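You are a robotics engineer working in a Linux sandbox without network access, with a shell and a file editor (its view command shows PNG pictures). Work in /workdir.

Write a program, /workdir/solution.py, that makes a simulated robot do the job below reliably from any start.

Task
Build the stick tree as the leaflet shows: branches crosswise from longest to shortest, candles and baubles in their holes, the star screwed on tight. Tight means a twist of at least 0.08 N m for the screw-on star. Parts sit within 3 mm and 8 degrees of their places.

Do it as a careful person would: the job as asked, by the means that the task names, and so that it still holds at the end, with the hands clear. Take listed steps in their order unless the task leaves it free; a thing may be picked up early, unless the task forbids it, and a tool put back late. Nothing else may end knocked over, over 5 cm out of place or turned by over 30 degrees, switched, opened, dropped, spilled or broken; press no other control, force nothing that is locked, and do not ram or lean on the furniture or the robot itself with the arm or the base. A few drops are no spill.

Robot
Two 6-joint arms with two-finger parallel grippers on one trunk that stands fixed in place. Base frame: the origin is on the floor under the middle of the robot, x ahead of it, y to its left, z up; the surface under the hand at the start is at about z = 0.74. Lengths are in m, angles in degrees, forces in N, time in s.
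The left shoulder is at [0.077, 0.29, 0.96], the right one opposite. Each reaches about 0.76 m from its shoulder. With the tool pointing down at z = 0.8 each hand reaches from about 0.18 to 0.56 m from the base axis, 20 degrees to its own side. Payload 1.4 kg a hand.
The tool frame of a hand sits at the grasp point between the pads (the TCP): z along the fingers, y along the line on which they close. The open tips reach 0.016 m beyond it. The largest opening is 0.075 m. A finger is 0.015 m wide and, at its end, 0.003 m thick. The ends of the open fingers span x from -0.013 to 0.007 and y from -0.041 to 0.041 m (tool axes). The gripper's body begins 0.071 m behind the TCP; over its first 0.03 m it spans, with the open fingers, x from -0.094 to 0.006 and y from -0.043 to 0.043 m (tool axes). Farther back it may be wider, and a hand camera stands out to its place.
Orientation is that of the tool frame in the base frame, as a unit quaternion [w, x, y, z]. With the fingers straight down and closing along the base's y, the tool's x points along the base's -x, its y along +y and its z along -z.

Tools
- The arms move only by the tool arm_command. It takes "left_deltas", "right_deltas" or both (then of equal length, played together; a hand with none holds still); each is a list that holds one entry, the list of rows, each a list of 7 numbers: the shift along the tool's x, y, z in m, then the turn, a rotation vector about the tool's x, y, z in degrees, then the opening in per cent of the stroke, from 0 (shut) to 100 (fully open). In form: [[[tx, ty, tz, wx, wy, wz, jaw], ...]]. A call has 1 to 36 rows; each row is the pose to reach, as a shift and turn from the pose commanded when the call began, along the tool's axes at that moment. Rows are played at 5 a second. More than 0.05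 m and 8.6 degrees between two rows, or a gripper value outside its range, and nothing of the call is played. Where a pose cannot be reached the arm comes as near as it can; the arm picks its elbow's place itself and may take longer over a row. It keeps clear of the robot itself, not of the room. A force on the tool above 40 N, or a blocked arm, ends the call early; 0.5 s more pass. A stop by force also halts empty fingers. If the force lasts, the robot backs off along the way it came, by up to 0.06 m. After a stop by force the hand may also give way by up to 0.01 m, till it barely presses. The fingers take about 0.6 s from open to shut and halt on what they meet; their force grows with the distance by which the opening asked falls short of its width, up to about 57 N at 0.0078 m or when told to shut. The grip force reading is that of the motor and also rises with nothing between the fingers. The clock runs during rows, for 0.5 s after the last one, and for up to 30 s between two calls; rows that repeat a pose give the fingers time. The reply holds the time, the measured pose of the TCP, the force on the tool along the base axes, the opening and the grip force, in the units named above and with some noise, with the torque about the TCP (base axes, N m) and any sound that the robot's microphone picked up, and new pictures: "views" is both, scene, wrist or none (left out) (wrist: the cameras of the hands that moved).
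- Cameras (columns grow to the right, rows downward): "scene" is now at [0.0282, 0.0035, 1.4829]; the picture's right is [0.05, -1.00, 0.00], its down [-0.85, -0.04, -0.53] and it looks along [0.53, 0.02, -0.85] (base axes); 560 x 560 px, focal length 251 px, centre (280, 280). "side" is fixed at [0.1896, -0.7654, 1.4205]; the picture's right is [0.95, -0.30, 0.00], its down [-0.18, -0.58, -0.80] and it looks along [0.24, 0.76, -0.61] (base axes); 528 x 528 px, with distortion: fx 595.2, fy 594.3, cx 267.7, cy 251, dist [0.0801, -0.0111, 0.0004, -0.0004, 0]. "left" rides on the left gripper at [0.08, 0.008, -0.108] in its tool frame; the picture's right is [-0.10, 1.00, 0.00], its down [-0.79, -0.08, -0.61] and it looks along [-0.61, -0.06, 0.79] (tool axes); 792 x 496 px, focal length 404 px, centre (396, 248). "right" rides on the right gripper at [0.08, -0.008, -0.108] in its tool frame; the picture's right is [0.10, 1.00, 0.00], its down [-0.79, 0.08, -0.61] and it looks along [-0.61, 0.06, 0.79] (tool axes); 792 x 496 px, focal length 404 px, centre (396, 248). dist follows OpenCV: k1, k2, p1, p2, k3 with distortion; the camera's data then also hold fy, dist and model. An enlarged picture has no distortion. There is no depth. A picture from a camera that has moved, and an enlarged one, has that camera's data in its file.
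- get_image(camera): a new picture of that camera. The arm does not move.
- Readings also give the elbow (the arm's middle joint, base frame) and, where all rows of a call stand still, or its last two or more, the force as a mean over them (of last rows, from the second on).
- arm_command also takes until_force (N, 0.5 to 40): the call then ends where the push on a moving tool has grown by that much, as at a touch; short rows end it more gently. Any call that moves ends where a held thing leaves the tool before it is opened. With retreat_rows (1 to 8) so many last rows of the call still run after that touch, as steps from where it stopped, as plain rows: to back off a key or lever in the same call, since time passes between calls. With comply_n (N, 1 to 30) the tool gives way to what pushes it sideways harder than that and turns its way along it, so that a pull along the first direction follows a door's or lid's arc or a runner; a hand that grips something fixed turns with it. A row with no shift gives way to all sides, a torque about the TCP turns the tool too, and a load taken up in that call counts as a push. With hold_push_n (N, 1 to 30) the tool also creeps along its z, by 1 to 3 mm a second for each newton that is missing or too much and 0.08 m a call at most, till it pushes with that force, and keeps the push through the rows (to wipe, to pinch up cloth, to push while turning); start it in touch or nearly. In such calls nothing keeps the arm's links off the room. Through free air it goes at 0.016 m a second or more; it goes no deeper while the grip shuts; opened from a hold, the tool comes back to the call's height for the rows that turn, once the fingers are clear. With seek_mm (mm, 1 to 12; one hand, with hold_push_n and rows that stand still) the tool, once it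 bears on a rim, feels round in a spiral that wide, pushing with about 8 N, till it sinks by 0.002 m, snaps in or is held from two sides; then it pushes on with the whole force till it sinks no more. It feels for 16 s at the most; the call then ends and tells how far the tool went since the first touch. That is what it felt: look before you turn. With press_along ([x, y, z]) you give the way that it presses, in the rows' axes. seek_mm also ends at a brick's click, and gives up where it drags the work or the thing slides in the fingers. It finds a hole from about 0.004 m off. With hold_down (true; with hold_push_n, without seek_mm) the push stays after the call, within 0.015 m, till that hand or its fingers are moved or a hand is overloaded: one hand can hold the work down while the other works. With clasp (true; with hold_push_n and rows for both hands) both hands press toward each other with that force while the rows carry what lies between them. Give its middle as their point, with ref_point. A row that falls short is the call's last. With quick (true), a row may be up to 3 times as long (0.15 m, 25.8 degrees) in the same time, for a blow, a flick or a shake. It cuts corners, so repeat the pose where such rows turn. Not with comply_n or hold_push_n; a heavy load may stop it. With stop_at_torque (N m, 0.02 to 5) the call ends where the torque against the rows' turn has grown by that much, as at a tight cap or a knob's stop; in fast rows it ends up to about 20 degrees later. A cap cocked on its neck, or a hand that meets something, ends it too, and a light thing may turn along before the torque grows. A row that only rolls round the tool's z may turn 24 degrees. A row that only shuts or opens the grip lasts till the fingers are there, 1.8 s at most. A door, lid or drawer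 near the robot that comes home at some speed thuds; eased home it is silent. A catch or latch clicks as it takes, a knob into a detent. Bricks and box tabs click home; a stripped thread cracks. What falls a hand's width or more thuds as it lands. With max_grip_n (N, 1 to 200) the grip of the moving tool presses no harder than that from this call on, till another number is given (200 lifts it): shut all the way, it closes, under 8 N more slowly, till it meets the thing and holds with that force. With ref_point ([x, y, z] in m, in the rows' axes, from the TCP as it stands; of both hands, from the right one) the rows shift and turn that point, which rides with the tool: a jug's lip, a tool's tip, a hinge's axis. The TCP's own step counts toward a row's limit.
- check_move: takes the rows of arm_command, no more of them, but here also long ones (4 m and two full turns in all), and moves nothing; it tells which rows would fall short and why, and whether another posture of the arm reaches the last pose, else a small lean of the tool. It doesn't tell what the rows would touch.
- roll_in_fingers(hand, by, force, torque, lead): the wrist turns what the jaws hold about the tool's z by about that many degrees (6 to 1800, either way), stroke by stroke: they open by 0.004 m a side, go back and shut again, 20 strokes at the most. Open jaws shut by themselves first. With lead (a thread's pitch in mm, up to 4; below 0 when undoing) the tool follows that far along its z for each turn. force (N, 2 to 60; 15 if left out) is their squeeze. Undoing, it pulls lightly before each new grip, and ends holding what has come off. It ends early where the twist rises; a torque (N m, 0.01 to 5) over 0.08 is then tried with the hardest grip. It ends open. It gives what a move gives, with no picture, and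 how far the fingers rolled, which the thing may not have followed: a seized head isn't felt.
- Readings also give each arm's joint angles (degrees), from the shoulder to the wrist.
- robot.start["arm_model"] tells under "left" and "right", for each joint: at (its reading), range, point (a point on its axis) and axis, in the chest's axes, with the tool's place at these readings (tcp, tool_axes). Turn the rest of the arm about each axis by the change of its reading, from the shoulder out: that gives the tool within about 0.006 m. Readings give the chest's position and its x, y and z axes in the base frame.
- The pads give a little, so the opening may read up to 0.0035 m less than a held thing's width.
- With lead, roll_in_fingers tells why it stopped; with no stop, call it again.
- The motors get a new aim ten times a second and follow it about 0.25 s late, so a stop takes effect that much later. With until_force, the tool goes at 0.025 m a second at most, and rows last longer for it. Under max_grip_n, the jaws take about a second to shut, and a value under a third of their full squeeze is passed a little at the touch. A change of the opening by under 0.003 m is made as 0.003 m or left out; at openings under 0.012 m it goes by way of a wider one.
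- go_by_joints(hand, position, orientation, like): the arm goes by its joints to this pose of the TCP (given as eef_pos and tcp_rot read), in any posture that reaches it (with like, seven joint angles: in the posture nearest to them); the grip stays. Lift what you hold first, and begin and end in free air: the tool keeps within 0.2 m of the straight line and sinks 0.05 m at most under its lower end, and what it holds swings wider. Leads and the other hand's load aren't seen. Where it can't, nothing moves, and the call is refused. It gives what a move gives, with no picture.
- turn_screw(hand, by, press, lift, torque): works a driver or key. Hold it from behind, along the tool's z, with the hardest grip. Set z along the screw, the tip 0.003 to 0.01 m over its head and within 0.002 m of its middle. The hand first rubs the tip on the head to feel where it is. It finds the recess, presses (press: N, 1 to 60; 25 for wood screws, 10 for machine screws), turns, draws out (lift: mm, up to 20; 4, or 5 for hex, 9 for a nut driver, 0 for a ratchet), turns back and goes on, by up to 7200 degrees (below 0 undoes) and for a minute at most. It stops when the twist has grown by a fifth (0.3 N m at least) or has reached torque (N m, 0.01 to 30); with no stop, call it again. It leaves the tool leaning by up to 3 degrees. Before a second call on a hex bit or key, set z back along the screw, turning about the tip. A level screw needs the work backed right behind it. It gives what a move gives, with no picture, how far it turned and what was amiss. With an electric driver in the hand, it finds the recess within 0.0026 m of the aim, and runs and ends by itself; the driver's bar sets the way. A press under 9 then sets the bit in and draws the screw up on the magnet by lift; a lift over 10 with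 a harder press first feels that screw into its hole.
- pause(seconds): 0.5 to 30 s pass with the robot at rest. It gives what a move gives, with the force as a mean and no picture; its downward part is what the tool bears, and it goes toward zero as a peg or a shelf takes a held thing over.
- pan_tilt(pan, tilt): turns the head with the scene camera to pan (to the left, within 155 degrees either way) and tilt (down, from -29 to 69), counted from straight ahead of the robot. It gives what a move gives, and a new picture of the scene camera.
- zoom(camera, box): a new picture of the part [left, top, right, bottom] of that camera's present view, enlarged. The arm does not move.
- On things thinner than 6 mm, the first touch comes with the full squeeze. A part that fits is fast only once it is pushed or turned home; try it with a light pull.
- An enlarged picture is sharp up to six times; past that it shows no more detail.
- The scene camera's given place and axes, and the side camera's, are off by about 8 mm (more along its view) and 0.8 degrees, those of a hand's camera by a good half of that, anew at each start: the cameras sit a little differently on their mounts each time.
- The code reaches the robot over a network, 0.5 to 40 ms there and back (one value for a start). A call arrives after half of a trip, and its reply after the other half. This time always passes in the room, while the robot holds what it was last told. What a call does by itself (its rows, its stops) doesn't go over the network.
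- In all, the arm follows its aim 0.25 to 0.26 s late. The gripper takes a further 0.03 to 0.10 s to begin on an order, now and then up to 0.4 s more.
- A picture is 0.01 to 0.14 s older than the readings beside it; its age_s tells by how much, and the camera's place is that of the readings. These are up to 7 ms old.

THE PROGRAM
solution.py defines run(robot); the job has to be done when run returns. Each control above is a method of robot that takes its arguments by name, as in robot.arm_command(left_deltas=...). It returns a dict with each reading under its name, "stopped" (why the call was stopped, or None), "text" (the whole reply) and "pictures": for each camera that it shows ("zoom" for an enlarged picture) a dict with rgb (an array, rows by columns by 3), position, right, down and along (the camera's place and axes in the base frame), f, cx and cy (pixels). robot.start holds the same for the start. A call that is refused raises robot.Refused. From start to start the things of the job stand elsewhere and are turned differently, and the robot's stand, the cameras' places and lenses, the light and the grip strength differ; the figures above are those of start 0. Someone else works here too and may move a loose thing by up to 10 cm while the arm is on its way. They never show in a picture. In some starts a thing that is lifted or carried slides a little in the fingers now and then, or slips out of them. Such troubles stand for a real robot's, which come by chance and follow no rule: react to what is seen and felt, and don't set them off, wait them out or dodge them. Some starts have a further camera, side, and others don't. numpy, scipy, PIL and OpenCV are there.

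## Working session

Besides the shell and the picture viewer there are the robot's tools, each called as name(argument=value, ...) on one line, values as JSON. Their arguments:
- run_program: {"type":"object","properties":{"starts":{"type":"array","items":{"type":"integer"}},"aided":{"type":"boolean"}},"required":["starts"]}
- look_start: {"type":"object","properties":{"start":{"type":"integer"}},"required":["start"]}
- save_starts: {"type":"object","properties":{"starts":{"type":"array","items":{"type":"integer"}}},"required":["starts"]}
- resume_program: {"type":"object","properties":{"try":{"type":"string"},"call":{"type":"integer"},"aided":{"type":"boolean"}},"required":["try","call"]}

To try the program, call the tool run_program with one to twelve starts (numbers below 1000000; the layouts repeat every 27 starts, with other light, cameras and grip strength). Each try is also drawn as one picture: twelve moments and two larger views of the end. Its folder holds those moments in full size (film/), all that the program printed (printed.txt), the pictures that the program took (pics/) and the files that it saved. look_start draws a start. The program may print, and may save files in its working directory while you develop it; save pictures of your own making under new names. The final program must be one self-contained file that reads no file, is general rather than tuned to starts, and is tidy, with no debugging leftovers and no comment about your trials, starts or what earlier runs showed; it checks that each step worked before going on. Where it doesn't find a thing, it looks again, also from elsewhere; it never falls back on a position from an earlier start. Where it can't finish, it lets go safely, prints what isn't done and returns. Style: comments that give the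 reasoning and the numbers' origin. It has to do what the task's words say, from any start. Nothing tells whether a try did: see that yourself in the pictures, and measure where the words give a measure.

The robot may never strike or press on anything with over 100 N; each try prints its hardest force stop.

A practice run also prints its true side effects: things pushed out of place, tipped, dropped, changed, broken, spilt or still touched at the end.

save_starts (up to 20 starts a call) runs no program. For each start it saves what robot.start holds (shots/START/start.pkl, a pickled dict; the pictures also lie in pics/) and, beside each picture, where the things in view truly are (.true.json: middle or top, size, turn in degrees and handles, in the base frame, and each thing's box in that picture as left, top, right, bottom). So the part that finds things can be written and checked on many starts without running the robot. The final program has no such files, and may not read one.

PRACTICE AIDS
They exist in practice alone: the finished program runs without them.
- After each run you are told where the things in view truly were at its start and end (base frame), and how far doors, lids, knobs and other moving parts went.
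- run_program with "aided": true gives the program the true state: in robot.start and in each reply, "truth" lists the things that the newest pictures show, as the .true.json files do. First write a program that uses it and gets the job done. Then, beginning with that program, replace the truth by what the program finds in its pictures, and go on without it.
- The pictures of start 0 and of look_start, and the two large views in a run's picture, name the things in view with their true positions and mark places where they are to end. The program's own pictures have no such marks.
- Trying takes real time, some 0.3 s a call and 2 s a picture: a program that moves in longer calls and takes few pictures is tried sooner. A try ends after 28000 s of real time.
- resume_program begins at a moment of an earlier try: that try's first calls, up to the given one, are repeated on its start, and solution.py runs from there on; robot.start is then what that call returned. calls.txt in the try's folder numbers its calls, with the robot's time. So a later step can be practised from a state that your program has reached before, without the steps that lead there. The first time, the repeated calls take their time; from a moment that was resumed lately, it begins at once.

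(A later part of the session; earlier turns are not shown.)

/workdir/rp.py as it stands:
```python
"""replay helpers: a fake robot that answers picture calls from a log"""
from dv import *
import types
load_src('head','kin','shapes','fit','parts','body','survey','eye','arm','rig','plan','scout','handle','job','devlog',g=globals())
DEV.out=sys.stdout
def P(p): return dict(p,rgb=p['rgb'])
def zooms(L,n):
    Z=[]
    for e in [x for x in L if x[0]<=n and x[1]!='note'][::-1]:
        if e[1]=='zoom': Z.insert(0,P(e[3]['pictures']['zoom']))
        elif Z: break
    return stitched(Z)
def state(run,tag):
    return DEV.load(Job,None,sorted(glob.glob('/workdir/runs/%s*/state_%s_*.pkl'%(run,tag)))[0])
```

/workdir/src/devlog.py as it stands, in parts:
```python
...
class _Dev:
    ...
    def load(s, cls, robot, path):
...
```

```bash
cd /workdir && cat src/handle.py
```

```text
# ---------------------------------------------------------------- taking parts up and setting them down

LIFT = 0.033  # clears all that lies on the table, and keeps a branch below the tree's lowest
JUST_OVER = 0.024  # this far back from a hold the fingertips are clear of the part


def hole_spot(name, T, solids):
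    """A hole in which an ornament ends at pose T. It is let go a little higher, and slides down the rest."""
    return Spot(name, [T @ pose(None, h * UP) for h in (0.003, 0.007)], 0.018, solids, True)


def first(results):
    return next(filter(None, results), None)


def lies(thing):
    return thing.name in ORNAMENTS and thing.T[2, 2] < 0.8


class Handler(Scout):
    """Moves single parts."""

    def solids(self, but=(), more=()):
        """For each hand, what it has to keep off while the other is parked."""
        things = self.bench.things(but) + self.bench.room + list(more)
        return {hand: Solids(things, self.other(arm).berth(self.other(arm).solve(PARKED[OTHER[hand]])))
                for hand, arm in self.arms.items()}

    def touched(self):
        """The tree may have shifted."""
        self.bench.foot.doubt = SLID
        for thing in self.bench.built:
            thing.doubt = TOUCHED

    def where_it_lies(self, thing, but=(), more=()):
        return Spot(thing.name, [thing.T], LIFT + (0.012 if thing.name == "rod" else 0), self.solids([thing, *but], more))

    def see_close(self, arm, thing):
        """Measure a part that a hand is about to take, unless the tree hides it; someone may have moved it."""
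        before = thing.T
        self.look([arm])
        DEV.say('pick', thing.name, 'score %.2f seen %d' % (thing.score, thing.seen), 'moved %.4f %.1f' % gap(thing.T, before), 'up %.2f' % thing.T[2, 2])
        if thing.seen > 9 and not showed(thing):
            self.bench.loose.remove(thing)
            raise Trouble(f"the {thing.name} is not where it was")
        return abs(apply(thing.T, thing.shape.beads[:, :3]) - apply(before, thing.shape.beads[:, :3])).max()

    def pick(self, thing, reach):
        arm, hold = reach.arm, reach.hold
        self.park(self.other(arm))
        for _ in range(3):
            thing.T = min((thing.T @ turn for turn in twins(thing.name)), key=lambda T: gap(T, reach.T)[1])
            thing.doubt = afresh(thing)
            self.travel(arm, arm.solve(stand_off(thing.T @ hold.T)), reach.opening)
            if self.see_close(arm, thing) < 0.004:
                break
            reach = self.where_it_lies(thing).cheapest(arm, hold, MEASURED)
            if reach is None:
                raise Trouble(f"the {thing.name} lies otherwise than it seemed")
        else:
            raise Trouble(f"the {thing.name} does not keep still")
        aside = max(0.0015, reach.play / 2)
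        for attempt in range(3):
            self.line(arm, stand_off(thing.T @ hold.T, JUST_OVER), 0.008, free=not attempt)
            self.see_close(arm, thing)
            tool = thing.T @ hold.T
            far, turn = gap(stand_off(tool, JUST_OVER), arm.tool())
            if far > 0.012 or turn > 12:
                raise Trouble(f"the {thing.name} lies otherwise than it seemed")
            self.settle(arm, stand_off(tool, JUST_OVER), PADS, (aside, aside, 0.003), 3, way_out(tool))
            self.line(arm, stand_off(tool, 0.005), 0.007)
            miss = self.settle(arm, tool, PADS, (0.0015,) * 3, 6, way_out(tool))
            DEV.say('at grip', (miss * 1000).round(1), 'opening', arm.opening, 'asked', arm.jaw)
            thing.doubt = afresh(thing)
            if np.linalg.norm(miss) < 0.005:
                break
        else:
            raise Trouble(f"the fingers do not get round the {thing.name}")
        self.bench.loose.remove(thing)
        thing.found_from, thing.votes = None, {}
        self.set_jaw(arm, hold.width + 0.002, hold.width - 0.002, 0, 0)
        DEV.say('gripped', arm.opening, hold.width)
        if not 0.8 < (arm.opening + 0.001) / hold.width < 1.25:
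            self.set_jaw(arm, reach.opening, reach.opening)
            raise Trouble(f"the fingers missed the {thing.name}")
        # The pads draw the part to the middle between them. A branch that was taken by its edges may fall square.
        arm.held, arm.grip = thing, shifted(inv(hold.T), (inv(arm.tool()) @ thing.T @ hold.T)[:3, 3] * (1, 0, 1))
        if not hold.steady and arm.opening < BRANCH_WIDTH:
            arm.grip = arm.grip @ pose(rot([math.atan(hold.T[2, 1] / hold.T[1, 1]), 0, 0]))
        self.line(arm, shifted(arm.tool(), reach.lift * UP), 0.007)
        if thing.name not in ORNAMENTS:  # one camera would only mislead about so small a thing
            self.look([arm])
        DEV.say('lifted %.2f' % thing.score, thing.seen, 'grip off', (difference(arm.grip, inv(hold.T)) * 1000).round(1))

    def present_hold(self, arm):
        back = inv(arm.grip)
        return Hold(back[:3, :3], back[:3, 3], np.zeros(3), arm.opening + 0.001, 0)  # the pads give a millimetre

    def carry(self, arm, spot, points):
        """Bring what a hand holds over a spot, and have the points there watched. The part may slide on the way, so
        it arrives well above the spot if there is room, and is measured again. Returns the Reach and the eyes."""
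        for _ in range(3):
            reach = spot.cheapest(arm, self.present_hold(arm), MEASURED)
            if reach is None:
                break
            above = [arm.solve(shifted(reach.T, (reach.lift + h) * UP) @ reach.hold.T) for h in (0.023, 0.013, 0.006, 0)]
            self.park(self.other(arm))
            self.travel(arm, next((q for q in above if arm.room(q) > 2 and self.obstacles(arm).gap(arm.beads(q)) > 0.006), above[-1]))
            eyes = self.watch(arm, reach.tools(), points)
            self.look(*eyes)
            far, turn = gap(reach.hold.T, inv(arm.grip))
            DEV.say('carried', arm.held.name, 'score %.2f' % arm.held.score, 'slid %.4f %.1f' % (far, turn), 'cost %.1f' % reach.cost, 'play', reach.play, 'hands', len(eyes[0]))
            if far < 0.004 and turn < 4 and arm.held.score > (0.6 if arm.held.name in ORNAMENTS and spot.seated else 0):
                return reach, eyes
        raise Trouble(f"the {arm.held.name} sits badly in the fingers")

    def let_go(self, reach):
        arm = reach.arm
        thing, arm.held = arm.held, None
        self.set_jaw(arm, reach.hold.width - 0.002, reach.opening, reach.opening)
        self.line(arm, stand_off(arm.tool()), 0.008)
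        return thing

    def watch(self, arm, tools, points):
        """Bring the other hand's camera to where it sees the points from another side, clear of an arm that is
        to pass through the poses `tools`. Returns the eyes: the hands that see, and where the head is to look."""
        watcher, way = self.other(arm), [arm.solve(T) for T in tools] + [arm.q]
        carried = arm.carried(min(FULL_OPENING, arm.opening + 0.016))
        swept = np.vstack([arm.berth(q, carried) for q in way if q is not None])
        across, middle = tools[0][:3, 1], np.mean(points, axis=0)
        q = self.viewpoint(watcher, points, lambda sight: 0.2 * (0.3 + abs(unit(sight) @ across)) / np.linalg.norm(sight),
                           swept, distances=(0.18, 0.22, 0.28, 0.38))
        if q is None:
            return [arm], middle
        self.travel(watcher, q, FULL_OPENING)
        return [arm, watcher], None if arm.held is None or arm.held.name in ORNAMENTS else middle

    def line_up(self, reach, want, within, eyes, carrier):
        """Bring what a hand holds to the pose that the function `want` gives, which goes by the part `carrier`.
        `within` holds the metres along each axis, and the degrees, that it may miss."""
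        arm = reach.arm
        for attempt in range(6):
            goal = want() @ inv(arm.grip)
            far, turn = gap(goal, arm.tool())
            if far > 0.005 or turn > 2:
                self.line(arm, goal, 0.006)
            self.settle(arm, goal, arm.grip[:3, 3], np.multiply(within[:3], 0.8), 8 if attempt else 1)
            if not any(self.look(*eyes) and carrier.score > 0.5 and arm.held.score > 0.4 for _ in range(3)):
                raise Trouble(f"the {arm.held.name} or the {carrier.name} is not where it should be")
            far, turn = gap(reach.hold.T, inv(arm.grip))
            if far > 0.007 or turn > 10:
                raise Trouble(f"the {arm.held.name} has slid in the fingers")
            miss = difference(want(), arm.held.T)
            DEV.say('line up', arm.held.name, 'score %.2f %d on %.2f %d' % (arm.held.score, arm.held.seen, carrier.score, carrier.seen), (miss[:3] * 1000).round(1), np.degrees(miss[3:]).round(1), 'model', ((arm.held.p - (arm.tool() @ arm.grip)[:3, 3]) * 1000).round(1))
            if (np.append(abs(miss[:3]), gap(want(), arm.held.T)[1]) < np.multiply(within, 1 + 0.1 * attempt)).all():
                return

    def stick_in(self, arm, spot, carrier, local, depth=STEM_LENGTH):
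        """Set a stem into a hole, or the star's sleeve over its stud, and keep hold of it. `local` is the part's
        pose there in the frame of the part `carrier`. Returns the Reach and the eyes."""
        thing, seat = arm.held, carrier.T @ local
        reach, eyes = self.carry(arm, spot, apply(seat, np.outer((0.014, 0.02, 0.033), UP)))
        turn, release = pose(rot_z(heading((inv(seat) @ reach.T)[:3, 0]))), (inv(seat) @ reach.T)[2, 3]

        def over(height):
            return carrier.T @ local @ pose(None, height * UP) @ turn

        for attempt in range(6):
            # The chamfer finds the hole from 1.3 mm off. In one short step from there it has no time to stray.
            self.line_up(reach, lambda: over(depth + 0.0035), (0.0007, 0.0007, 0.0015, 3 if thing.name in ORNAMENTS else 1.8), eyes, carrier)
            for height in (depth - 0.0045, depth - 0.007):
                self.line(arm, over(height) @ inv(arm.grip), free=False)
                self.touched()
                seen = self.look(*eyes) and carrier.score > 0.5
                tip = (inv(over(0)) @ arm.tool() @ arm.grip)[:3, 3]
                DEV.say('tip', (tip * 1000).round(1), 'scores %.2f %.2f' % (thing.score, carrier.score), 'carrier', (carrier.T[2, :2] * 1000).round(), '%.1f' % heading(carrier.T[:, 0]))
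                if seen and tip[2] < depth - 0.0025 and np.linalg.norm(tip[:2]) < 0.0023:
                    self.line(arm, over(release) @ inv(arm.grip), 0.004, free=False)
                    self.touched()
                    return reach, eyes
                if not seen or np.linalg.norm(tip[:2]) > 0.0013:
                    break
            self.line(arm, shifted(arm.tool(), (depth + 0.005 - tip[2]) * UP), 0.006, free=False)
            self.touched()
        raise Trouble(f"the {thing.name} does not find its hole")

    def free_poses(self, thing):
        """Poses in which a part could rest clear of the others, each with the rack in whose hole it would stand,
        or None on the board or the table."""
        bench = self.bench
        near = Solids(bench.loose + bench.room[1:])
        for rack, T in bench.rack_holes() if thing.name in ORNAMENTS else ():
            if near.gap(moved_beads(T, thing.shape.beads)) > 0.012:
                yield T, rack
        near = Solids([t for t in bench.things([thing]) if t.name != "board"])
        for attempt in range(6000):
            R, height = (np.eye(3), 0.0) if thing.name == "bauble" and attempt % 2 else resting(thing.name)
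            p = np.array([self.rng.uniform(0.22, 0.58), self.rng.uniform(-0.38, 0.38), 0])
            T = pose(rot_z(self.rng.uniform(0, 360)) @ R)
            T[:3, 3] = p + (bench.floor(p) + height) * UP - T[:3, :3] @ thing.shape.bounds[0] * (1, 1, 0)
            beads = moved_beads(T, thing.shape.beads)
            x, y, _ = apply(inv(bench.frame), beads[:, :3]).T
            if -0.15 < x.min() and x.max() < 0.13 and abs(y).max() < 0.4 and near.gap(beads) > (0.025 if attempt < 1500 else 0.012):
                yield T, None

    def resting_spot(self, thing, T, rack, heights=None):
        solids, heights = self.solids([thing]), heights or (0, 0.003, 0.007)[:2 + (thing.name != "bauble")]
        if rack:
            return hole_spot(thing.name, T, solids)
        return Spot(thing.name, [shifted(T, h * UP) for h in heights], LIFT, solids)

    def put_down(self, arm, T, rack, spot=None):
        """Leave what a hand holds at one of its free poses."""
        thing, spot = arm.held, spot or self.resting_spot(arm.held, T, rack)
        if rack:
            reach, _ = self.stick_in(arm, spot, rack, inv(rack.T) @ T)
        else:
            reach, _ = self.carry(arm, spot, T[:3, 3] + np.outer((0.03, 0.05, 0.07), UP))
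            self.line(arm, shifted(reach.T, 0.006 * UP) @ inv(arm.grip), 0.008)
            self.line(arm, shifted(reach.T, -0.002 * UP) @ inv(arm.grip), 0.003, free=False)
        self.let_go(reach)
        thing.T = pose(reach.T[:3, :3], T[:3, 3])
        thing.doubt = SEATED if rack else afresh(thing)
        thing.found_from = arm.camera().p if thing.name == "bauble" and not rack else None
        self.bench.loose.append(thing)
        self.look([arm])
        DEV.say('put down', thing.name, 'score %.2f' % thing.score, 'off %.4f %.1f' % gap(thing.T, reach.T), 'rack' if rack else '')

    def plan_shift(self, thing, goals, but=(), more=(), anyhow=False):
        """The part, a Reach at it, and a free pose for it from where one hold will bring it to one of the spots `goals`,
        once the things `but` are gone and `more` have come. With `anyhow` the pose need not be such a one."""
        arms, here, found = self.arms.values(), self.where_it_lies(thing), []
        if best_move(arms, here) is None:
            return None
        goals = [(goal, best[0] + 5) for goal in goals if (best := best_move(arms, goal))]
        for T, rack in itertools.islice(self.free_poses(thing), 150):
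            now = best_move(arms, here, self.resting_spot(thing, T, rack))
            there = now and self.where_it_lies(part(thing.name, T), [thing, *but], more)
            later = now and first(best_move(arms, goal, there, limit=limit) for goal, limit in goals)
            if later or now and anyhow:
                # An ornament is safest in a hole, and much easier to set into the tree if it stands than if it lies.
                extra = 10 * (rack is None) + 10 * (T[2, 2] < 0.8)
                found.append((now[0] + (later[0] if later else 100) + extra, now[1], T, rack))
                if sum(cost < 100 for cost, *_ in found) == 4:
                    break
        return (thing, *min(found, key=lambda f: f[0])[1:]) if found else None

    def shift(self, thing, take, T, rack):
        DEV.say('shift', thing.name, take.arm.hand, thing.p.round(3), T[:3, 3].round(3), 'rack' if rack else '')
        self.pick(thing, take)
        self.put_down(take.arm, T, rack)

    def get_clear(self, arm):
        """Get a hand clear of what it may touch: straight up with a part, and else back along the fingers."""
        solids = self.obstacles(arm)
        if arm.held:
            beads = moved_beads(arm.tool() @ arm.grip, arm.held.shape.beads)
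            height = next((h for h in np.arange(0, 0.2, 0.005) if solids.gap(beads + (0, 0, h, 0)) > 0.005), 0)
            if height:
                self.line(arm, shifted(arm.tool(), (height + 0.005) * UP), 0.006, free=False)
        elif gap(arm.tool(), PARKED[arm.hand])[0] > 0.04:
            if arm.jaw < arm.opening - 0.002:
                self.set_jaw(arm, *3 * [arm.opening + 0.008], max_grip_n=200)
            q = arm.solve(stand_off(arm.tool()))
            if arm.room(q) > 0 and solids.gap(arm.beads(q)) > min(0.015, solids.gap(arm.beads())):
                self.line(arm, arm.tool(q), 0.008, free=False)

    def draw_back(self):
        for arm in self.arms.values():
            with suppress(Trouble, self.robot.Refused):  # the search for a free way may still get it out
                self.get_clear(arm)

    def measure_held(self, arm):
        """A hand's own camera hardly sees how a part has pivoted, so it shows the part to the other hand."""
        self.park(self.other(arm))
        self.travel(arm, arm.solve(pose(tool_axes(0, 40), (0.38, 0.28 * SIDE[arm.hand], 1.02))))
        self.look(*self.watch(arm, [arm.tool()], [apply(arm.tool() @ arm.grip, arm.held.shape.bounds[0])]))

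    def lay_aside(self, arm):
        """Put down what a hand holds. If the fingertips stand out under it, it is let go a little higher."""
        for heights in None, (0.006, 0.01, 0.016):
            for T, rack in itertools.islice(self.free_poses(arm.held), 300):
                spot = self.resting_spot(arm.held, T, rack, heights)
                if spot.cheapest(arm, self.present_hold(arm), 0.6 * MEASURED):
                    return self.put_down(arm, T, rack, spot)
        raise Trouble(f"there is no place for the {arm.held.name}")
```

```bash
cd /workdir && cat src/plan.py
```

```text
# ---------------------------------------------------------------- choosing how to hold a part

STAND_OFF = 0.045  # a hand comes in and leaves over this length
PADS = np.array([0, 0, 0.008])  # the middle of the pads, in the tool's frame
MEASURED = 2.0  # a hold that has been measured may be this much tighter than one that is only planned


class Hold:
    """The tool's pose T in a part's frame: turned by R, with the part's point `at` at `contact` between the pads."""

    def __init__(self, R, at, contact, width, cost, steady=True):
        self.T, self.width, self.cost, self.steady = pose(R, np.subtract(at, R @ contact)), width, cost, steady


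def down_to(R, at, floor, up):
    """Where `at` lies between the pads when the fingertips are 3 mm above `floor`, measured along `up`."""
    lowest = (FINGER[:, :3] * (1, 0, 1) @ (R.T @ up) - FINGER[:, 3]).min()
    return R.T @ up * (np.dot(at, up) - floor - 0.003 + lowest)


def all_holds(name):
    """The holds for a part. Fingers that lean by some 40 degrees reach both the table and the tree, and their
    camera sees the hole, so other leans cost more; those near 90 are for setting up a part that lies."""
    if name == "rod":
        for pitch, height in itertools.product((55, 65, 75, 85, 95, 110), (0.075, 0.1, 0.125)):
            for flip in (0, 180) if pitch > 80 else (0,):
                yield Hold(tool_axes(0, pitch) @ rot_z(flip), height * UP, (-0.002, 0, 0.004 if pitch < 70 else 0.011),
                           ROD_WIDTH, abs(pitch - 55) / 30 + 10 * height)
    elif name == "candle":
        for pitch, height in itertools.product((0, 15, 30, 40, 50, 56, 62, 70, 80, 90, 110), (0.036, 0.045)):
            for flip in (0, 180) if pitch > 80 else (0,):
                deep = 0.007 if pitch < 60 and height < 0.04 else 0.012
                yield Hold(tool_axes(0, pitch) @ rot_z(flip), height * UP, (-0.002, 0, deep),
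                           CANDLE_WIDTH, (abs(pitch - 40) / 25) ** 1.5 + 100 * (height - 0.036))
    elif name == "bauble":
        middle, width, corner = BALL_CENTRE * UP, 2 * BALL_RADIUS, (0.0005, 0, 0.012)
        for pitch, roll in itertools.product((-48, -30, -15, 0, 15, 30, 40, 50, 60, 70, 85, 100, 115, 128), (0, 20, -20, 40, -40)):
            cost = (abs(pitch - 40) / 35) ** 1.5 + abs(roll) / 15
            for flip in (0, 180) if 65 < pitch < 110 and not roll else (0,):
                yield Hold(tool_axes(0, pitch) @ rot_z(roll + flip), middle, (-0.0015, 0, 0.0105 if pitch < 55 else 0.0115), width, cost)
            if 15 < pitch < 70 and not roll:  # a ball that sits on a rack leaves room only for the fingertips' corners
                yield Hold(tool_axes(0, pitch), middle, corner, width, cost + 1)
            if pitch < 0 and abs(roll) < 30:  # under the robot's stand the pads reach just past its middle
                yield Hold(tool_axes(0, pitch) @ rot_z(roll), middle, (0.0045, 0, 0.0125), width, cost + 2)
        # Behind the tree the hand has to lean out sideways. Up to 42 degrees the stem passes the lower fingertip.
        for pitch, roll in itertools.product((25, 33, 40), (60, -60, 75, -75, 90, -90)):
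            yield Hold(tool_axes(0, pitch) @ rot_z(roll), middle, corner, width, 2.5)
    elif name == "star":
        # It is taken across two tips. Only the level pair serves on the tree; the others are for moving it.
        for pitch, turn, flip in itertools.product((40, 50, 60, 70, 80, 90, 105, 120, 135), (0, 72, -72, 144, -144), (0, 180)):
            about = rot([0, np.radians(turn), 0])
            R = about @ tool_axes(90, pitch) @ rot_z(flip)
            at = STAR_CENTRE * UP + about[:, 2] * STAR_OUTER * math.sin(math.pi / 10)
            up = R.T @ (0, -1, 0)
            x = -0.002 - 0.005 * up[0]  # toward the fingertip's lower corner
            z = (down_to(R, at, -STAR_THICKNESS / 2, R @ up) @ up - x * up[0]) / up[2]
            if z < 0.016:
                yield Hold(R, at, (x, 0, z), STAR_SPAN, abs(pitch - 70) / 30 + 2 * (turn != 0))
    else:
        # It is held off its middle, as the gripper's body has to pass the rod. It may lie on its side, or so
        # close to the board's edge that only its upper half can be taken.
        ways = ((0, BRANCH_WIDTH, BRANCH_HEIGHT / 2, 0), (0, BRANCH_WIDTH, BRANCH_HEIGHT / 2 - BOARD_HEIGHT + 0.001, 1.5),
                (90, BRANCH_HEIGHT, BRANCH_WIDTH / 2, 3), (-90, BRANCH_HEIGHT, BRANCH_WIDTH / 2, 3))
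        offs = [off for off in (-0.06, -0.025, 0, 0.012, 0.022, 0.035, 0.05, 0.062, 0.075, 0.088) if abs(off) < SHAPES[name].length / 2 - 0.012]
        for pitch, off, (roll, width, down, cost) in itertools.product((-30, -15, 0, 15, 22, 28, 35, 42, 50), offs, ways):
            turn = rot([np.radians(roll), 0, 0])
            R, at = turn @ tool_axes(0, pitch), np.array([-off, 0, 0])
            contact = down_to(R, at, -down, turn[:, 2]) + R.T @ (0.006 * math.sin(np.radians(pitch)), 0, 0)
            yield Hold(R, at, contact, width, cost + abs(pitch - 38) / 30 + 15 * abs(off - 0.03))
        # Beside the robot's body the hand has to lean sideways. It then holds by the edges, which will do for
        # moving the branch away. The fingertips reach `deep` beyond its top edge.
        leans = np.radians((8, -8, 15, -15, 22, -22, 28, -28))
        for pitch, off, lean, deep in itertools.product((0, 15, 30), offs[1:7], leans, (0.0055, 0.0085)):
            turn, s, c = rot([lean, 0, 0]), abs(math.sin(lean)), math.cos(lean)
            R, at, edge = turn @ tool_axes(0, pitch), np.array([-off, 0, 0]), (BRANCH_HEIGHT * c - BRANCH_WIDTH * s) / 2
            yield Hold(R, at, down_to(R, at, edge - deep - 0.003, turn[:, 2]), BRANCH_WIDTH * c + BRANCH_HEIGHT * s,
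                       2 + 6 * s + 0.01 / deep + 30 * abs(off), False)


@lru_cache(maxsize=None)
def holds(name):
    """The holds in which the part stays clear of the gripper's body, cheapest first."""
    body = PALM["left"], FINGER[FINGER[:, 2] < -0.04] * (1, 0, 1, 1)
    solids = Solids([part(name, np.eye(4))])
    return sorted((h for h in all_holds(name) if solids.gap(moved_beads(h.T, np.vstack(body))) > 0.008),
                  key=lambda h: h.cost)


@lru_cache(maxsize=None)
def twins(name, seated=False):
    """The turns that leave a part as it is. A star that is being seated may face any way."""
    step = 90 if name == "rod" else 5 if name == "candle" and seated else 15 if name in ("candle", "bauble") or seated and name == "star" else 180
    return [pose(rot_z(a)) for a in range(0, 360, step)]


def way_out(tool):
    """Halfway between up and back along the fingers, and parallel to the pads."""
    way = UP - tool[:3, 2]
    return unit(way - tool[:3, 1] * (way @ tool[:3, 1]))


def stand_off(tool, length=STAND_OFF):
    return shifted(tool, length * way_out(tool))


class Reach:
    """An arm at a spot: the part's pose T, how far each finger stands off it when open, and what that costs."""

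    def __init__(self, arm, hold, spot, T, play, cost):
        self.arm, self.hold, self.T, self.play, self.cost = arm, hold, T, play, cost
        self.lift, self.swing = spot.lift, spot.swing
        self.opening = min(FULL_OPENING, hold.width + 2 * max(play, 0.0018))  # the least step of the jaws is 3 mm

    def tools(self):
        """Poses that the tool passes through there."""
        tool = self.T @ self.hold.T
        return ([stand_off(tool)] + [shifted(tool, h * UP) for h in np.arange(0, self.lift + 0.03, 0.02)] +
                [self.T @ pose(rot_z(-a)) @ self.hold.T for a in range(15, self.swing + 1, 15)])


def tightness(solids, beads, tool):
    """Below 1 where there is room: the fingertips need 1.3 mm, and what is farther from them more, up to 10 mm."""
    need = np.minimum(0.0008 + 0.035 * np.linalg.norm(beads[:, :3] - tool[:3, 3], axis=1), 0.01)
    return float((need / np.maximum(solids.gaps(beads), 1e-6)).max())


class Spot:
    """Where a hand is to take or leave a part: at one of `poses`, held `lift` higher on the way, and turned
    there clockwise by `swing` degrees."""

    def __init__(self, name, poses, lift, solids, seated=False, swing=0):
        self.name, self.lift, self.solids, self.seated, self.swing, self.known = name, lift, solids, seated, swing, {}
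        self.poses = [(T @ turn, i) for i, T in enumerate(poses) for turn in twins(name, seated)
                      if solids["left"].gap(moved_beads(shifted(T @ turn, lift * UP), SHAPES[name].beads)) > 0.001]

    def reach(self, arm, hold):
        if (arm, hold) not in self.known:
            self.known[arm, hold] = self.cheapest(arm, hold)
        return self.known[arm, hold]

    def cheapest(self, arm, hold, tightest=1.0):
        """The best way for an arm to come here with a hold and to leave again, or None. Later poses cost more."""
        options, solids, best = [], self.solids[arm.hand], None
        eye = arm.mount[:3, 3]
        # A stem within 30 degrees of the hand's line of sight is hidden by its ball, and can't be aimed.
        if self.seated and (not hold.steady or self.name == "bauble" and hold.T[2, :3] @ unit(eye - PADS) > 0.866):
            return None
        for T, rank in self.poses:
            tool = T @ hold.T
            qs = [arm.solve(tool) if tool[2, 2] < 0.2 else None]
            if arm.room(qs[0]) > 3:
                qs += [arm.solve(stand_off(tool)), arm.solve(shifted(tool, self.lift * UP))]
                qs += [arm.solve(T @ pose(rot_z(-a)) @ hold.T) for a in range(30, self.swing + 1, 30)]
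                room = min(map(arm.room, qs))
                # With the elbow nearly straight or the wrist bent far to a side, small moves need large turns.
                if room > 3:
                    clumsy = (28 / elbow_bend(qs[0])) ** 2 + 0.3 / math.cos(max(abs(qs[0][4]), abs(qs[-1][4]))) ** 2
                    options.append((6 / room + 2 * max(0, 4 - room) + clumsy + 0.5 * rank, T, tool, qs))
        for cost, T, tool, qs in sorted(options, key=lambda o: o[0]):
            blind = solids.gap(specks(np.linspace(apply(tool, PADS), apply(stand_off(tool), eye), 16)[2:])) < 0.004
            cost, whole = cost + 4 * blind, None
            for play in (0.0006, 0.002, 0.004, 0.008):
                carried = hand_beads(arm.hand, min(FULL_OPENING, hold.width + 2 * play))
                tight = tightness(solids, moved_beads(tool, carried), tool)
                if tight > tightest or best and cost + 0.25 + 3 * max(tight, whole or 0) ** 2 > best.cost - 0.1:
                    break
                whole = whole or max(tightness(solids, arm.beads(q, carried), arm.tool(q))
                                     for q in qs + [(qs[0] + qs[1]) / 2, (qs[0] + qs[2]) / 2])
                total = cost + 0.002 / max(play, 0.001) + 3 * max(tight, whole) ** 2
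                if whole < tightest and (best is None or total < best.cost):
                    best = Reach(arm, hold, self, T, play, total)
        return best


def best_move(arms, *spots, limit=20.0):
    """The cheapest arm and hold that serve at all the spots: its cost and a Reach for each spot, or None."""
    best = None
    for hold, arm in itertools.product(holds(spots[0].name), arms):
        cost, found = hold.cost, []
        for spot in spots:
            # No spot costs less than 0.7, which saves trying most holds.
            reach = spot.reach(arm, hold) if cost + 0.7 * (len(spots) - len(found)) < limit else None
            if reach is None:
                break
            found.append(reach)
            cost += reach.cost
        if len(found) == len(spots) and cost < limit:
            best, limit = (cost, *found), cost
    return best
```

```bash
cd /workdir && cat dl.sh; sh dl.sh 030_start43 745 890 "line up|settle" 170 | head -70; python - <<'EOF'
import pickle,glob,numpy as np
np.set_printoptions(precision=4,suppress=True)
for f in sorted(glob.glob('runs/030_start43/state_*.pkl'),key=lambda f:int(f.split('_')[-1][:-4]))[::4]+glob.glob('runs/030_start43/state_n17*'):
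    st=pickle.load(open(f,'rb'))
    print(f[17:],[(t[0],t[1][:3,3],t[1][:3,2],t[1][:3,1]) for t in st['loose'] if t[0]=='star'], st['frame'][:3,3])
EOF
```

```text
awk -F'[][]' -v a=$2 -v b=$3 '$2>=a && $2<=b' runs/$1/dev.txt | grep -v -E "survey|saved${4:+|$4}" | cut -c1-${5:-130}
[747]    held bauble [[26.2, 0.87]] [-0.  -0.   0.1  3.7 -4.9 -3. ]
[750]    held bauble [[22.41, 0.89]] [-0.1  0.   0.3 -1.4 11.2  1.5]
[750] tip [-0.4  0.8  9.4] scores 0.92 0.89 carrier [-0. 32.] 89.0
[755] left bauble 0.99 30 [-0.6 -0.1  0.1  1.  -9.6 10.3] foot [ 0.  -0.3  0.1  0.3 -0.1  1.9]
[755] TROUBLE there is no way to take the star
[758] travel left 23 rows, miss [-0.4 -1.1 -1.7] [-0.16 -0.11 -0.5  -0.3  -0.02  0.13] None
[759] travel right 13 rows, miss [ 0.4 -1.7  0.5] [-0.37  0.13  0.29  0.02  0.19  0.39] None
[762] TROUBLE there is no way to take the star
[765] TROUBLE there is no way to take the star
[769] travel right 16 rows, miss [-2.5  2.6 -2.2] [ 0.28  0.02 -0.43 -0.37  0.06 -0.29] None
[770] examine star [0.617 0.025 0.748] 0.96 89 up 0.07 False
[770] TROUBLE there is no way to take the star
[772] travel right 16 rows, miss [-0.9 -1.1  0.8] [-0.33 -0.17  0.02  0.08  0.14  0.45] None
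[776] travel right 17 rows, miss [-0.7  0.3 -0. ] [ 0.05 -0.12 -0.34 -0.35 -0.03 -0.06] None
[777] examine star [0.618 0.028 0.748] 0.89 91 up 0.06 False
[777] TROUBLE there is no way to take the star
[779] travel right 15 rows, miss [ 0.5 -1.6 -0.6] [-0.31  0.09 -0.01 -0.27  0.08  0.08] None
[785] try seat 17
[786] travel left 13 rows, miss [-1.4  0.3 -0.9] [ 0.01 -0.2  -0.39 -0.1   0.09  1.01] None
[787] confirm star 0.11 96 [ 1.  -0.1  5.  -0.7  4.5  5.3]
[788] travel left 13 rows, miss [ 0.1 -0.3 -1.3] [-0.09 -0.11 -0.4  -0.36 -0.04 -0.21] None
[789] travel right 15 rows, miss [-1.3 -1.3 -1.9] [ 0.06 -0.17 -0.34  0.22 -0.21 -0.05] None
[790] confirm star 0.05 104 [ 1.  -0.1  5.1 -0.7  4.5  5.3]
[791] travel right 16 rows, miss [-1.2 -2.3 -0.3] [-0.43 -0.36 -0.42 -0.41 -0.11  0.55] None
[792] travel left 15 rows, miss [-0.4 -0.3 -0.2] [-0.05 -0.08  0.21  1.29 -0.06 -0.78] None
[793] confirm star 0.16 112 [ 1.  -0.1  5.1 -0.7  4.5  5.3]
[794] travel left 15 rows, miss [ 0.7 -0.6 -0.5] [-0.12  0.03 -0.08 -0.15 -0.12 -0.03] None
[795] travel left 9 rows, miss [ 0.1  0.  -0.6] [-0.05 -0.01 -0.15 -0.24  0.12  0.16] None
[796] search left [0.44  0.12  0.759] 43 of 324 []
[797] travel left 9 rows, miss [-0.3 -0.7 -1.2] [-0.2  -0.23 -0.5  -0.36  0.1  -0.02] None
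[798] travel right 17 rows, miss [-1.9 -0.1 -0.5] [-0.02 -0.17 -0.45 -0.15  0.26 -0.06] None
[799] examine star [ 0.575 -0.004  0.752] 0.51 86 up -0.07 False
[800] travel right 18 rows, miss [-0.9 -0.6  0.7] [-0.13 -0.19 -0.03  0.09 -0.03  0.35] None
[801] travel left 17 rows, miss [ 0.3 -0.9  0.7] [-0.05  0.06  0.22  0.09 -0.09 -0.06] None
[802] examine star [ 0.575 -0.004  0.752] 0.40 86 up -0.07 False
[803] travel left 18 rows, miss [ 1.3 -0.  -1.3] [-0.12  0.01 -0.24 -0.49 -0.04 -0.11] None
[804] travel right 15 rows, miss [-1.1  2.8  0.4] [ 0.26 -0.3  -0.73 -0.84  0.1   0.04] None
[805] examine star [ 0.575 -0.004  0.752] 0.38 100 up -0.07 False
[806] travel right 16 rows, miss [-1.3  0.1  1.9] [-0.13 -0.1   0.31  0.58  0.12  0.29] None
[806] TROUBLE the star is not to be seen
[812] try seat 17
[813] travel left 13 rows, miss [-0.6 -0.5 -0.8] [-0.1   0.09  0.02  0.07  0.18  0.74] None
[814] confirm star 0.16 96 [-0.1  0.2  5.3  3.7 -5.7  5.6]
[815] travel left 13 rows, miss [ 0.2 -1.9 -0.6] [-0.37 -0.16 -0.29 -0.13 -0.13 -0.15] None
[816] travel right 15 rows, miss [-0.6 -0.4  2. ] [ 0.04 -0.2   0.15  0.25 -0.09  0.01] None
[817] confirm star 0.07 97 [-0.1  0.2  5.4  3.7 -5.7  5.6]
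[818] travel right 16 rows, miss [ 0.3 -2.9  1.2] [-0.46 -0.12  0.21 -0.16  0.    0.64] None
[819] travel left 15 rows, miss [ 0.4 -0.1 -1.5] [-0.01  0.26  0.17  0.31 -0.04  0.1 ] None
[820] confirm star 0.16 112 [-0.1  0.2  5.4  3.7 -5.7  5.6]
[821] travel left 15 rows, miss [ 0.8  0.  -0.5] [ 0.1   0.01 -0.06 -0.23 -0.21  0.12] None
[822] travel left 9 rows, miss [ 1.5 -0.2  0.5] [-0.03  0.09  0.21 -0.13  0.03  0.11] None
[823] search left [0.44  0.12  0.759] 43 of 324 ['star']
[824] travel left 9 rows, miss [ 0.7 -0.9 -0.1] [-0.27 -0.21 -0.19 -0.27  0.03  0.13] None
[825] travel right 12 rows, miss [-2.1 -0.1 -0.5] [ 0.12 -0.26 -0.5  -0.04 -0.05 -0.1 ] None
[826]    camera right [0.89] unsure 3.8
[826] search right [ 0.44  -0.04   0.759] 31 of 281 []
[827] travel right 12 rows, miss [ 0.8  0.1 -0.8] [ 0.11  0.11 -0.06 -0.18 -0.03  0.02] None
[828] travel left 20 rows, miss [-1.6 -1.2 -0.6] [-0.2  -0.06 -0.11  0.17  0.1  -0.18] None
[829] examine star [0.584 0.027 0.756] 0.41 94 up -0.17 False
[830] travel left 20 rows, miss [ 0.1 -1.   1. ] [-0.1   0.02  0.25  0.28 -0.08  0.42] None
[831] travel right 17 rows, miss [-1.   1.8 -0.9] [ 0.31 -0.03 -0.24 -0.29 -0.54 -0.31] None
[832] examine star [0.579 0.023 0.757] 0.80 100 up -0.18 False
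[832] TROUBLE there is no way to take the star
[834] travel right 15 rows, miss [-1.3  2.3 -1.1] [ 0.3  -0.32 -0.62 -0.14 -0.03 -0.43] None
[840] try seat 17
[841] travel left 13 rows, miss [-0.5 -0.5 -1. ] [-0.05  0.02 -0.18 -0.16  0.11  1.04] None
[842] confirm star 0.13 96 [ 0.4  0.3  5.5 -1.2 -7.4  4.4]
[843] travel left 13 rows, miss [ 1.1  1.6 -0.9] [ 0.13  0.21  0.02 -0.31  0.1  -0.35] None
[844] travel right 15 rows, miss [-1.7 -0.9 -3. ] [ 0.09 -0.14 -0.5   0.09 -0.15 -0.13] None
[845] confirm star 0.06 108 [ 0.4  0.3  5.5 -1.2 -7.4  4.4]
state_awake_44.pkl [('star', array([0.6158, 0.0238, 0.7482]), array([-0.4934, -0.8666,  0.0738]), array([ 0.2185, -0.0414,  0.975 ]))] [0.4315 0.0511 0.749 ]
state_n4_174.pkl [('star', array([0.6153, 0.0242, 0.7484]), array([-0.4858, -0.8709,  0.0746]), array([ 0.2223, -0.0406,  0.9741]))] [0.4315 0.0511 0.749 ]
state_n8_322.pkl [('star', array([0.6153, 0.0244, 0.7485]), array([-0.4804, -0.8743,  0.0696]), array([ 0.2296, -0.0488,  0.9721]))] [0.4315 0.0511 0.749 ]
state_n12_463.pkl [('star', array([0.6159, 0.0234, 0.7482]), array([-0.4748, -0.8775,  0.0679]), array([ 0.2127, -0.0395,  0.9763]))] [0.4315 0.0511 0.749 ]
state_n15_694.pkl [('star', array([0.6161, 0.0246, 0.7484]), array([-0.4815, -0.8738,  0.0677]), array([ 0.2103, -0.0402,  0.9768]))] [0.4315 0.0511 0.749 ]
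state_n17_755.pkl [('star', array([0.6162, 0.0244, 0.7485]), array([-0.477 , -0.8765,  0.0652]), array([ 0.2067, -0.0397,  0.9776]))] [0.4315 0.0511 0.749 ]
```

View /workdir/runs/030_start43/film.png

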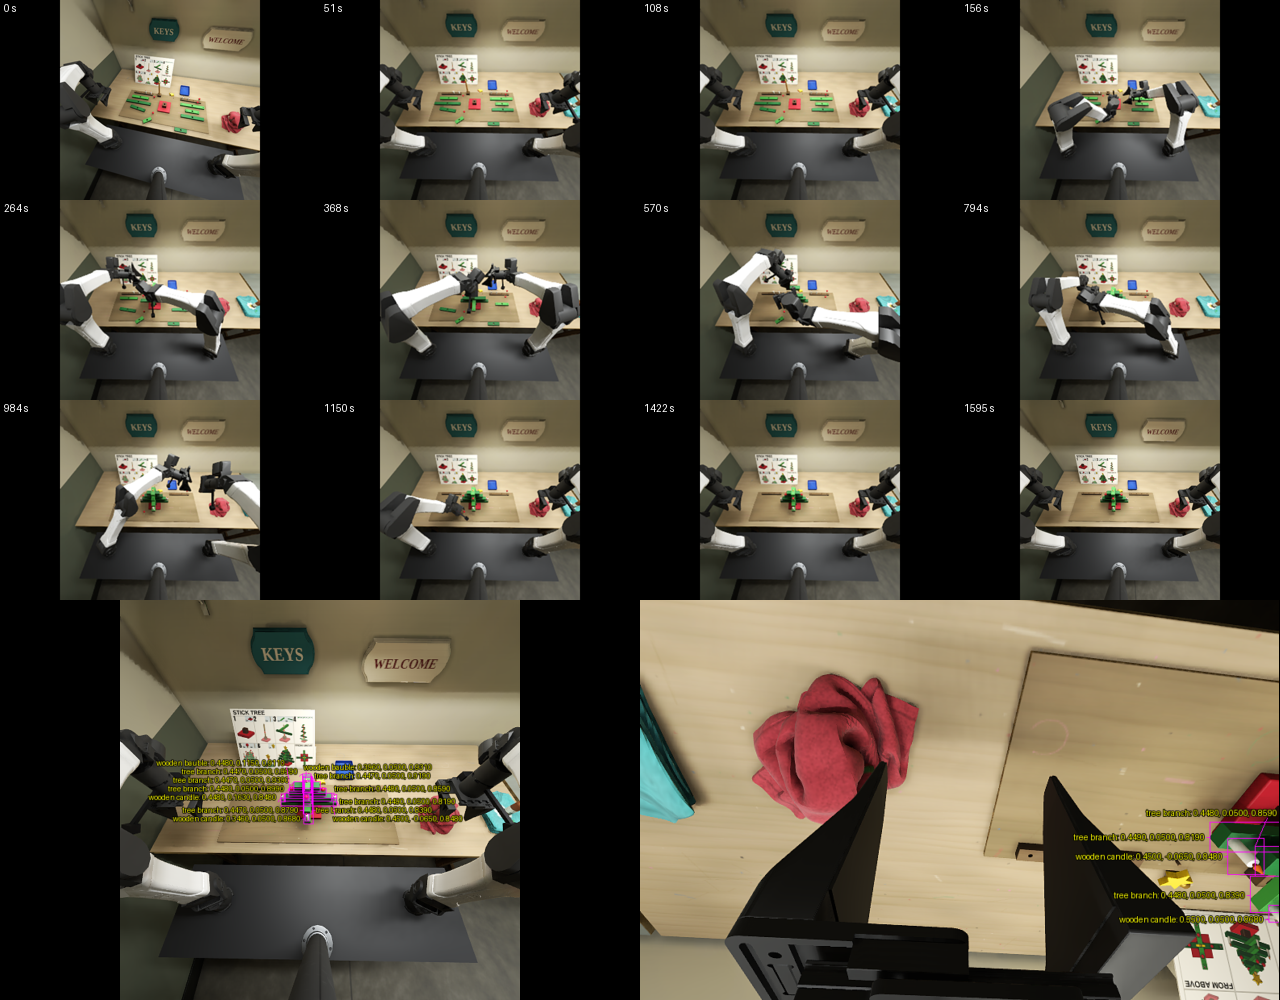

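```bash
cd /workdir && export OMP_NUM_THREADS=1 && grep -E "endangered|shift" runs/030_start43/dev.txt | cut -c1-120; cat sim3.py; grep -n "def why" -A22 sim2.py; grep -n "def failed" -A8 sim2.py; python lc.py 030_start43 0.60,-0.005,0.748 0.06 2 3 770 777 >/dev/null 2>&1; cat lc.py
```

```text
[54] endangered star [0.615 0.024 0.749] False
[82] endangered star [0.615 0.024 0.748] False
[115] endangered star [0.615 0.024 0.749] False
[144] endangered star [0.615 0.024 0.749] False
[174] endangered star [0.615 0.024 0.748] False
[204] endangered star [0.615 0.025 0.749] False
"""sim3.py TAG RUN... : dry planner from saved states"""
from sim2 import *
def dry_state(run,tag):
    job=DEV.load(Dry,types.SimpleNamespace(Refused=KeyError),sorted(glob.glob('/workdir/runs/%s/state_%s_*.pkl'%(run,tag)))[0]); job.notes=[]; [job.bench.keep_up(t) for t in job.bench.loose]; return job
if __name__=='__main__':
  DEV.out=io.StringIO()
  for run in sys.argv[2:]:
    job=dry_state(run,sys.argv[1]); t0=time.time()
    try:
        while job.empty_seats():
            name=job.empty_seats()[0].name
            if not any(t.name==name for t in job.bench.loose): job.notes.append('none'); job.take_in(job.empty_seats()[0],part(name,np.eye(4)),job.empty_seats()[0].pose(job.bench.foot)); continue
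            job.make_room(); job.fill(*job.fetch(job.empty_seats(name)))
        res='ok'
    except Trouble as t: res='FAIL %s'%t
    print(run,res,' '.join(job.notes),'%.0f s'%(time.time()-t0),flush=True)
70:def why(job,spot,n=6):
71-    """least tight options, with the bead that is tightest"""
72-    R=[]
73-    for hold in holds(spot.name):
74-        for arm in job.arms.values():
75-            for T,rank in spot.poses:
76-                tool=T@hold.T
77-                if tool[2,2]>0.2: continue
78-                qs=[arm.solve(x) for x in (tool,stand_off(tool),shifted(tool,spot.lift*UP))]; room=min(map(arm.room,qs))
79-                if room<-2: continue
80-                carried=hand_beads(arm.hand,hold.width+0.0012); worst=None
81-                for k,q in enumerate(qs):
82-                    B=arm.beads(q,carried); t=arm.tool(q); need=np.minimum(0.0008+0.035*np.linalg.norm(B[:,:3]-t[:3,3],axis=1),0.01); g=spot.solids[arm.hand].gaps(B); i=np.argmin(g/need)
83-                    if worst is None or g[i]/need[i]<worst[0]: worst=(g[i]/need[i],k,g[i],(apply(inv(t),B[i,:3])*1000).round(),B[i,:3].round(3))
84-                R.append((min(worst[0],room/6),arm.hand,desc(tool),'room %.0f'%room,'hc %.1f rank %d'%(hold.cost,rank),(hold.T[:3,3]*1000).round(),'g/need %.2f at%d gap %.4f'%worst[:3],worst[3],worst[4],np.degrees(qs[int(np.argmin([arm.room(q) for q in qs]))]).round()))
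85-    for r in sorted(R,key=lambda r:-r[0])[:n]: print('  ',*r[1:])
62:def failed(s,seed):
63-    s,frame,loose,filled=pickle.load(open('tmp/fail_%d_%d.pkl'%(s,seed),'rb'))
64-    job=Dry(pickle.load(open(f'shots/{s}/start.pkl','rb')),Bench(frame)); job.bench.loose=[part(n,T) for n,T in loose]
65-    for seat,f in zip(job.seats,filled):
66-        if f: job.take_in(seat,part(seat.name,seat.pose(job.bench.foot)),seat.pose(job.bench.foot))
67-    return job
68-def desc(tool):
69-    z=tool[:3,2]; return 'az%4.0f p%3.0f ytilt%3.0f'%(wrap(heading(tool[:3,1])-90),np.degrees(np.arccos(-z[2]))*(-1 if tool[2,0]>0.01 else 1),np.degrees(np.arcsin(tool[2,1])))
70-def why(job,spot,n=6):
"""lc.py RUN x,y,z half scale cols n...  crops round a world point from every view of the looks ending at calls n (or a-b range)"""
from dv import *
load_src('head','kin','shapes','fit','parts','body','survey',g=globals())
def look_pictures(L,i):
    rec=L[i][2]; out=[]
    for name,pts,T in rec['views']:
        if name in HANDS: p=[e for e in L[:i] if name in (e[3].get('pictures') or {})][-1][3]['pictures'][name]; p=dict(p,rgb=p['rgb'])
        else:
            Z=[]
            for e in L[:i][::-1]:
                if e[1]=='zoom': Z.insert(0,dict(e[3]['pictures']['zoom'],rgb=e[3]['pictures']['zoom']['rgb']))
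                elif Z: break
            p=stitched(Z)
        out.append((name,p,pts,T))
    return out,rec
def crops(run,P,half,scale,args):
    L=load_log(run); ims=[]
    for a in args:
        raw=a[0]=='r'; a=a.lstrip('r').split('-'); lo,hi=int(a[0]),int(a[-1])
        for i,e in enumerate(L):
            if e[1]=='note' and e[2]['tag']=='look' and lo<=e[0]<=hi:
                V,rec=look_pictures(L,i)
                for name,p,pts,T in V:
                    v=View(p,Thing(None,T)); uv,d=v.project([P]); u0,v0=uv[0]
                    if d[0]<0 or not(0<u0<v.size[0] and 0<v0<v.size[1]): continue
                    h=half if half>1 else half*v.f/d[0]; k=scale if half>1 else scale/2/h; n=int(2*h*k) if half>1 else int(scale)
                    im=cv2.warpAffine(p['rgb'],np.array([[k,0,-(u0-h)*k],[0,k,-(v0-h)*k]]),(n,n),flags=cv2.INTER_CUBIC)
                    for u,w,g in [] if raw else pts: cv2.circle(im,(int((u-u0+h)*k*16),int((w-v0+h)*k*16)),16,(0,255,255) if g else (255,0,255),-1,cv2.LINE_AA,4)
                    cv2.putText(im,'%s %s'%(e[0],name),(4,16),0,0.5,(255,255,0),2); ims.append(im)
    return ims
if __name__=='__main__':
    sheet(crops(sys.argv[1],list(map(float,sys.argv[2].split(','))),float(sys.argv[3]),float(sys.argv[4]),sys.argv[6:]),cols=int(sys.argv[5]))
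```

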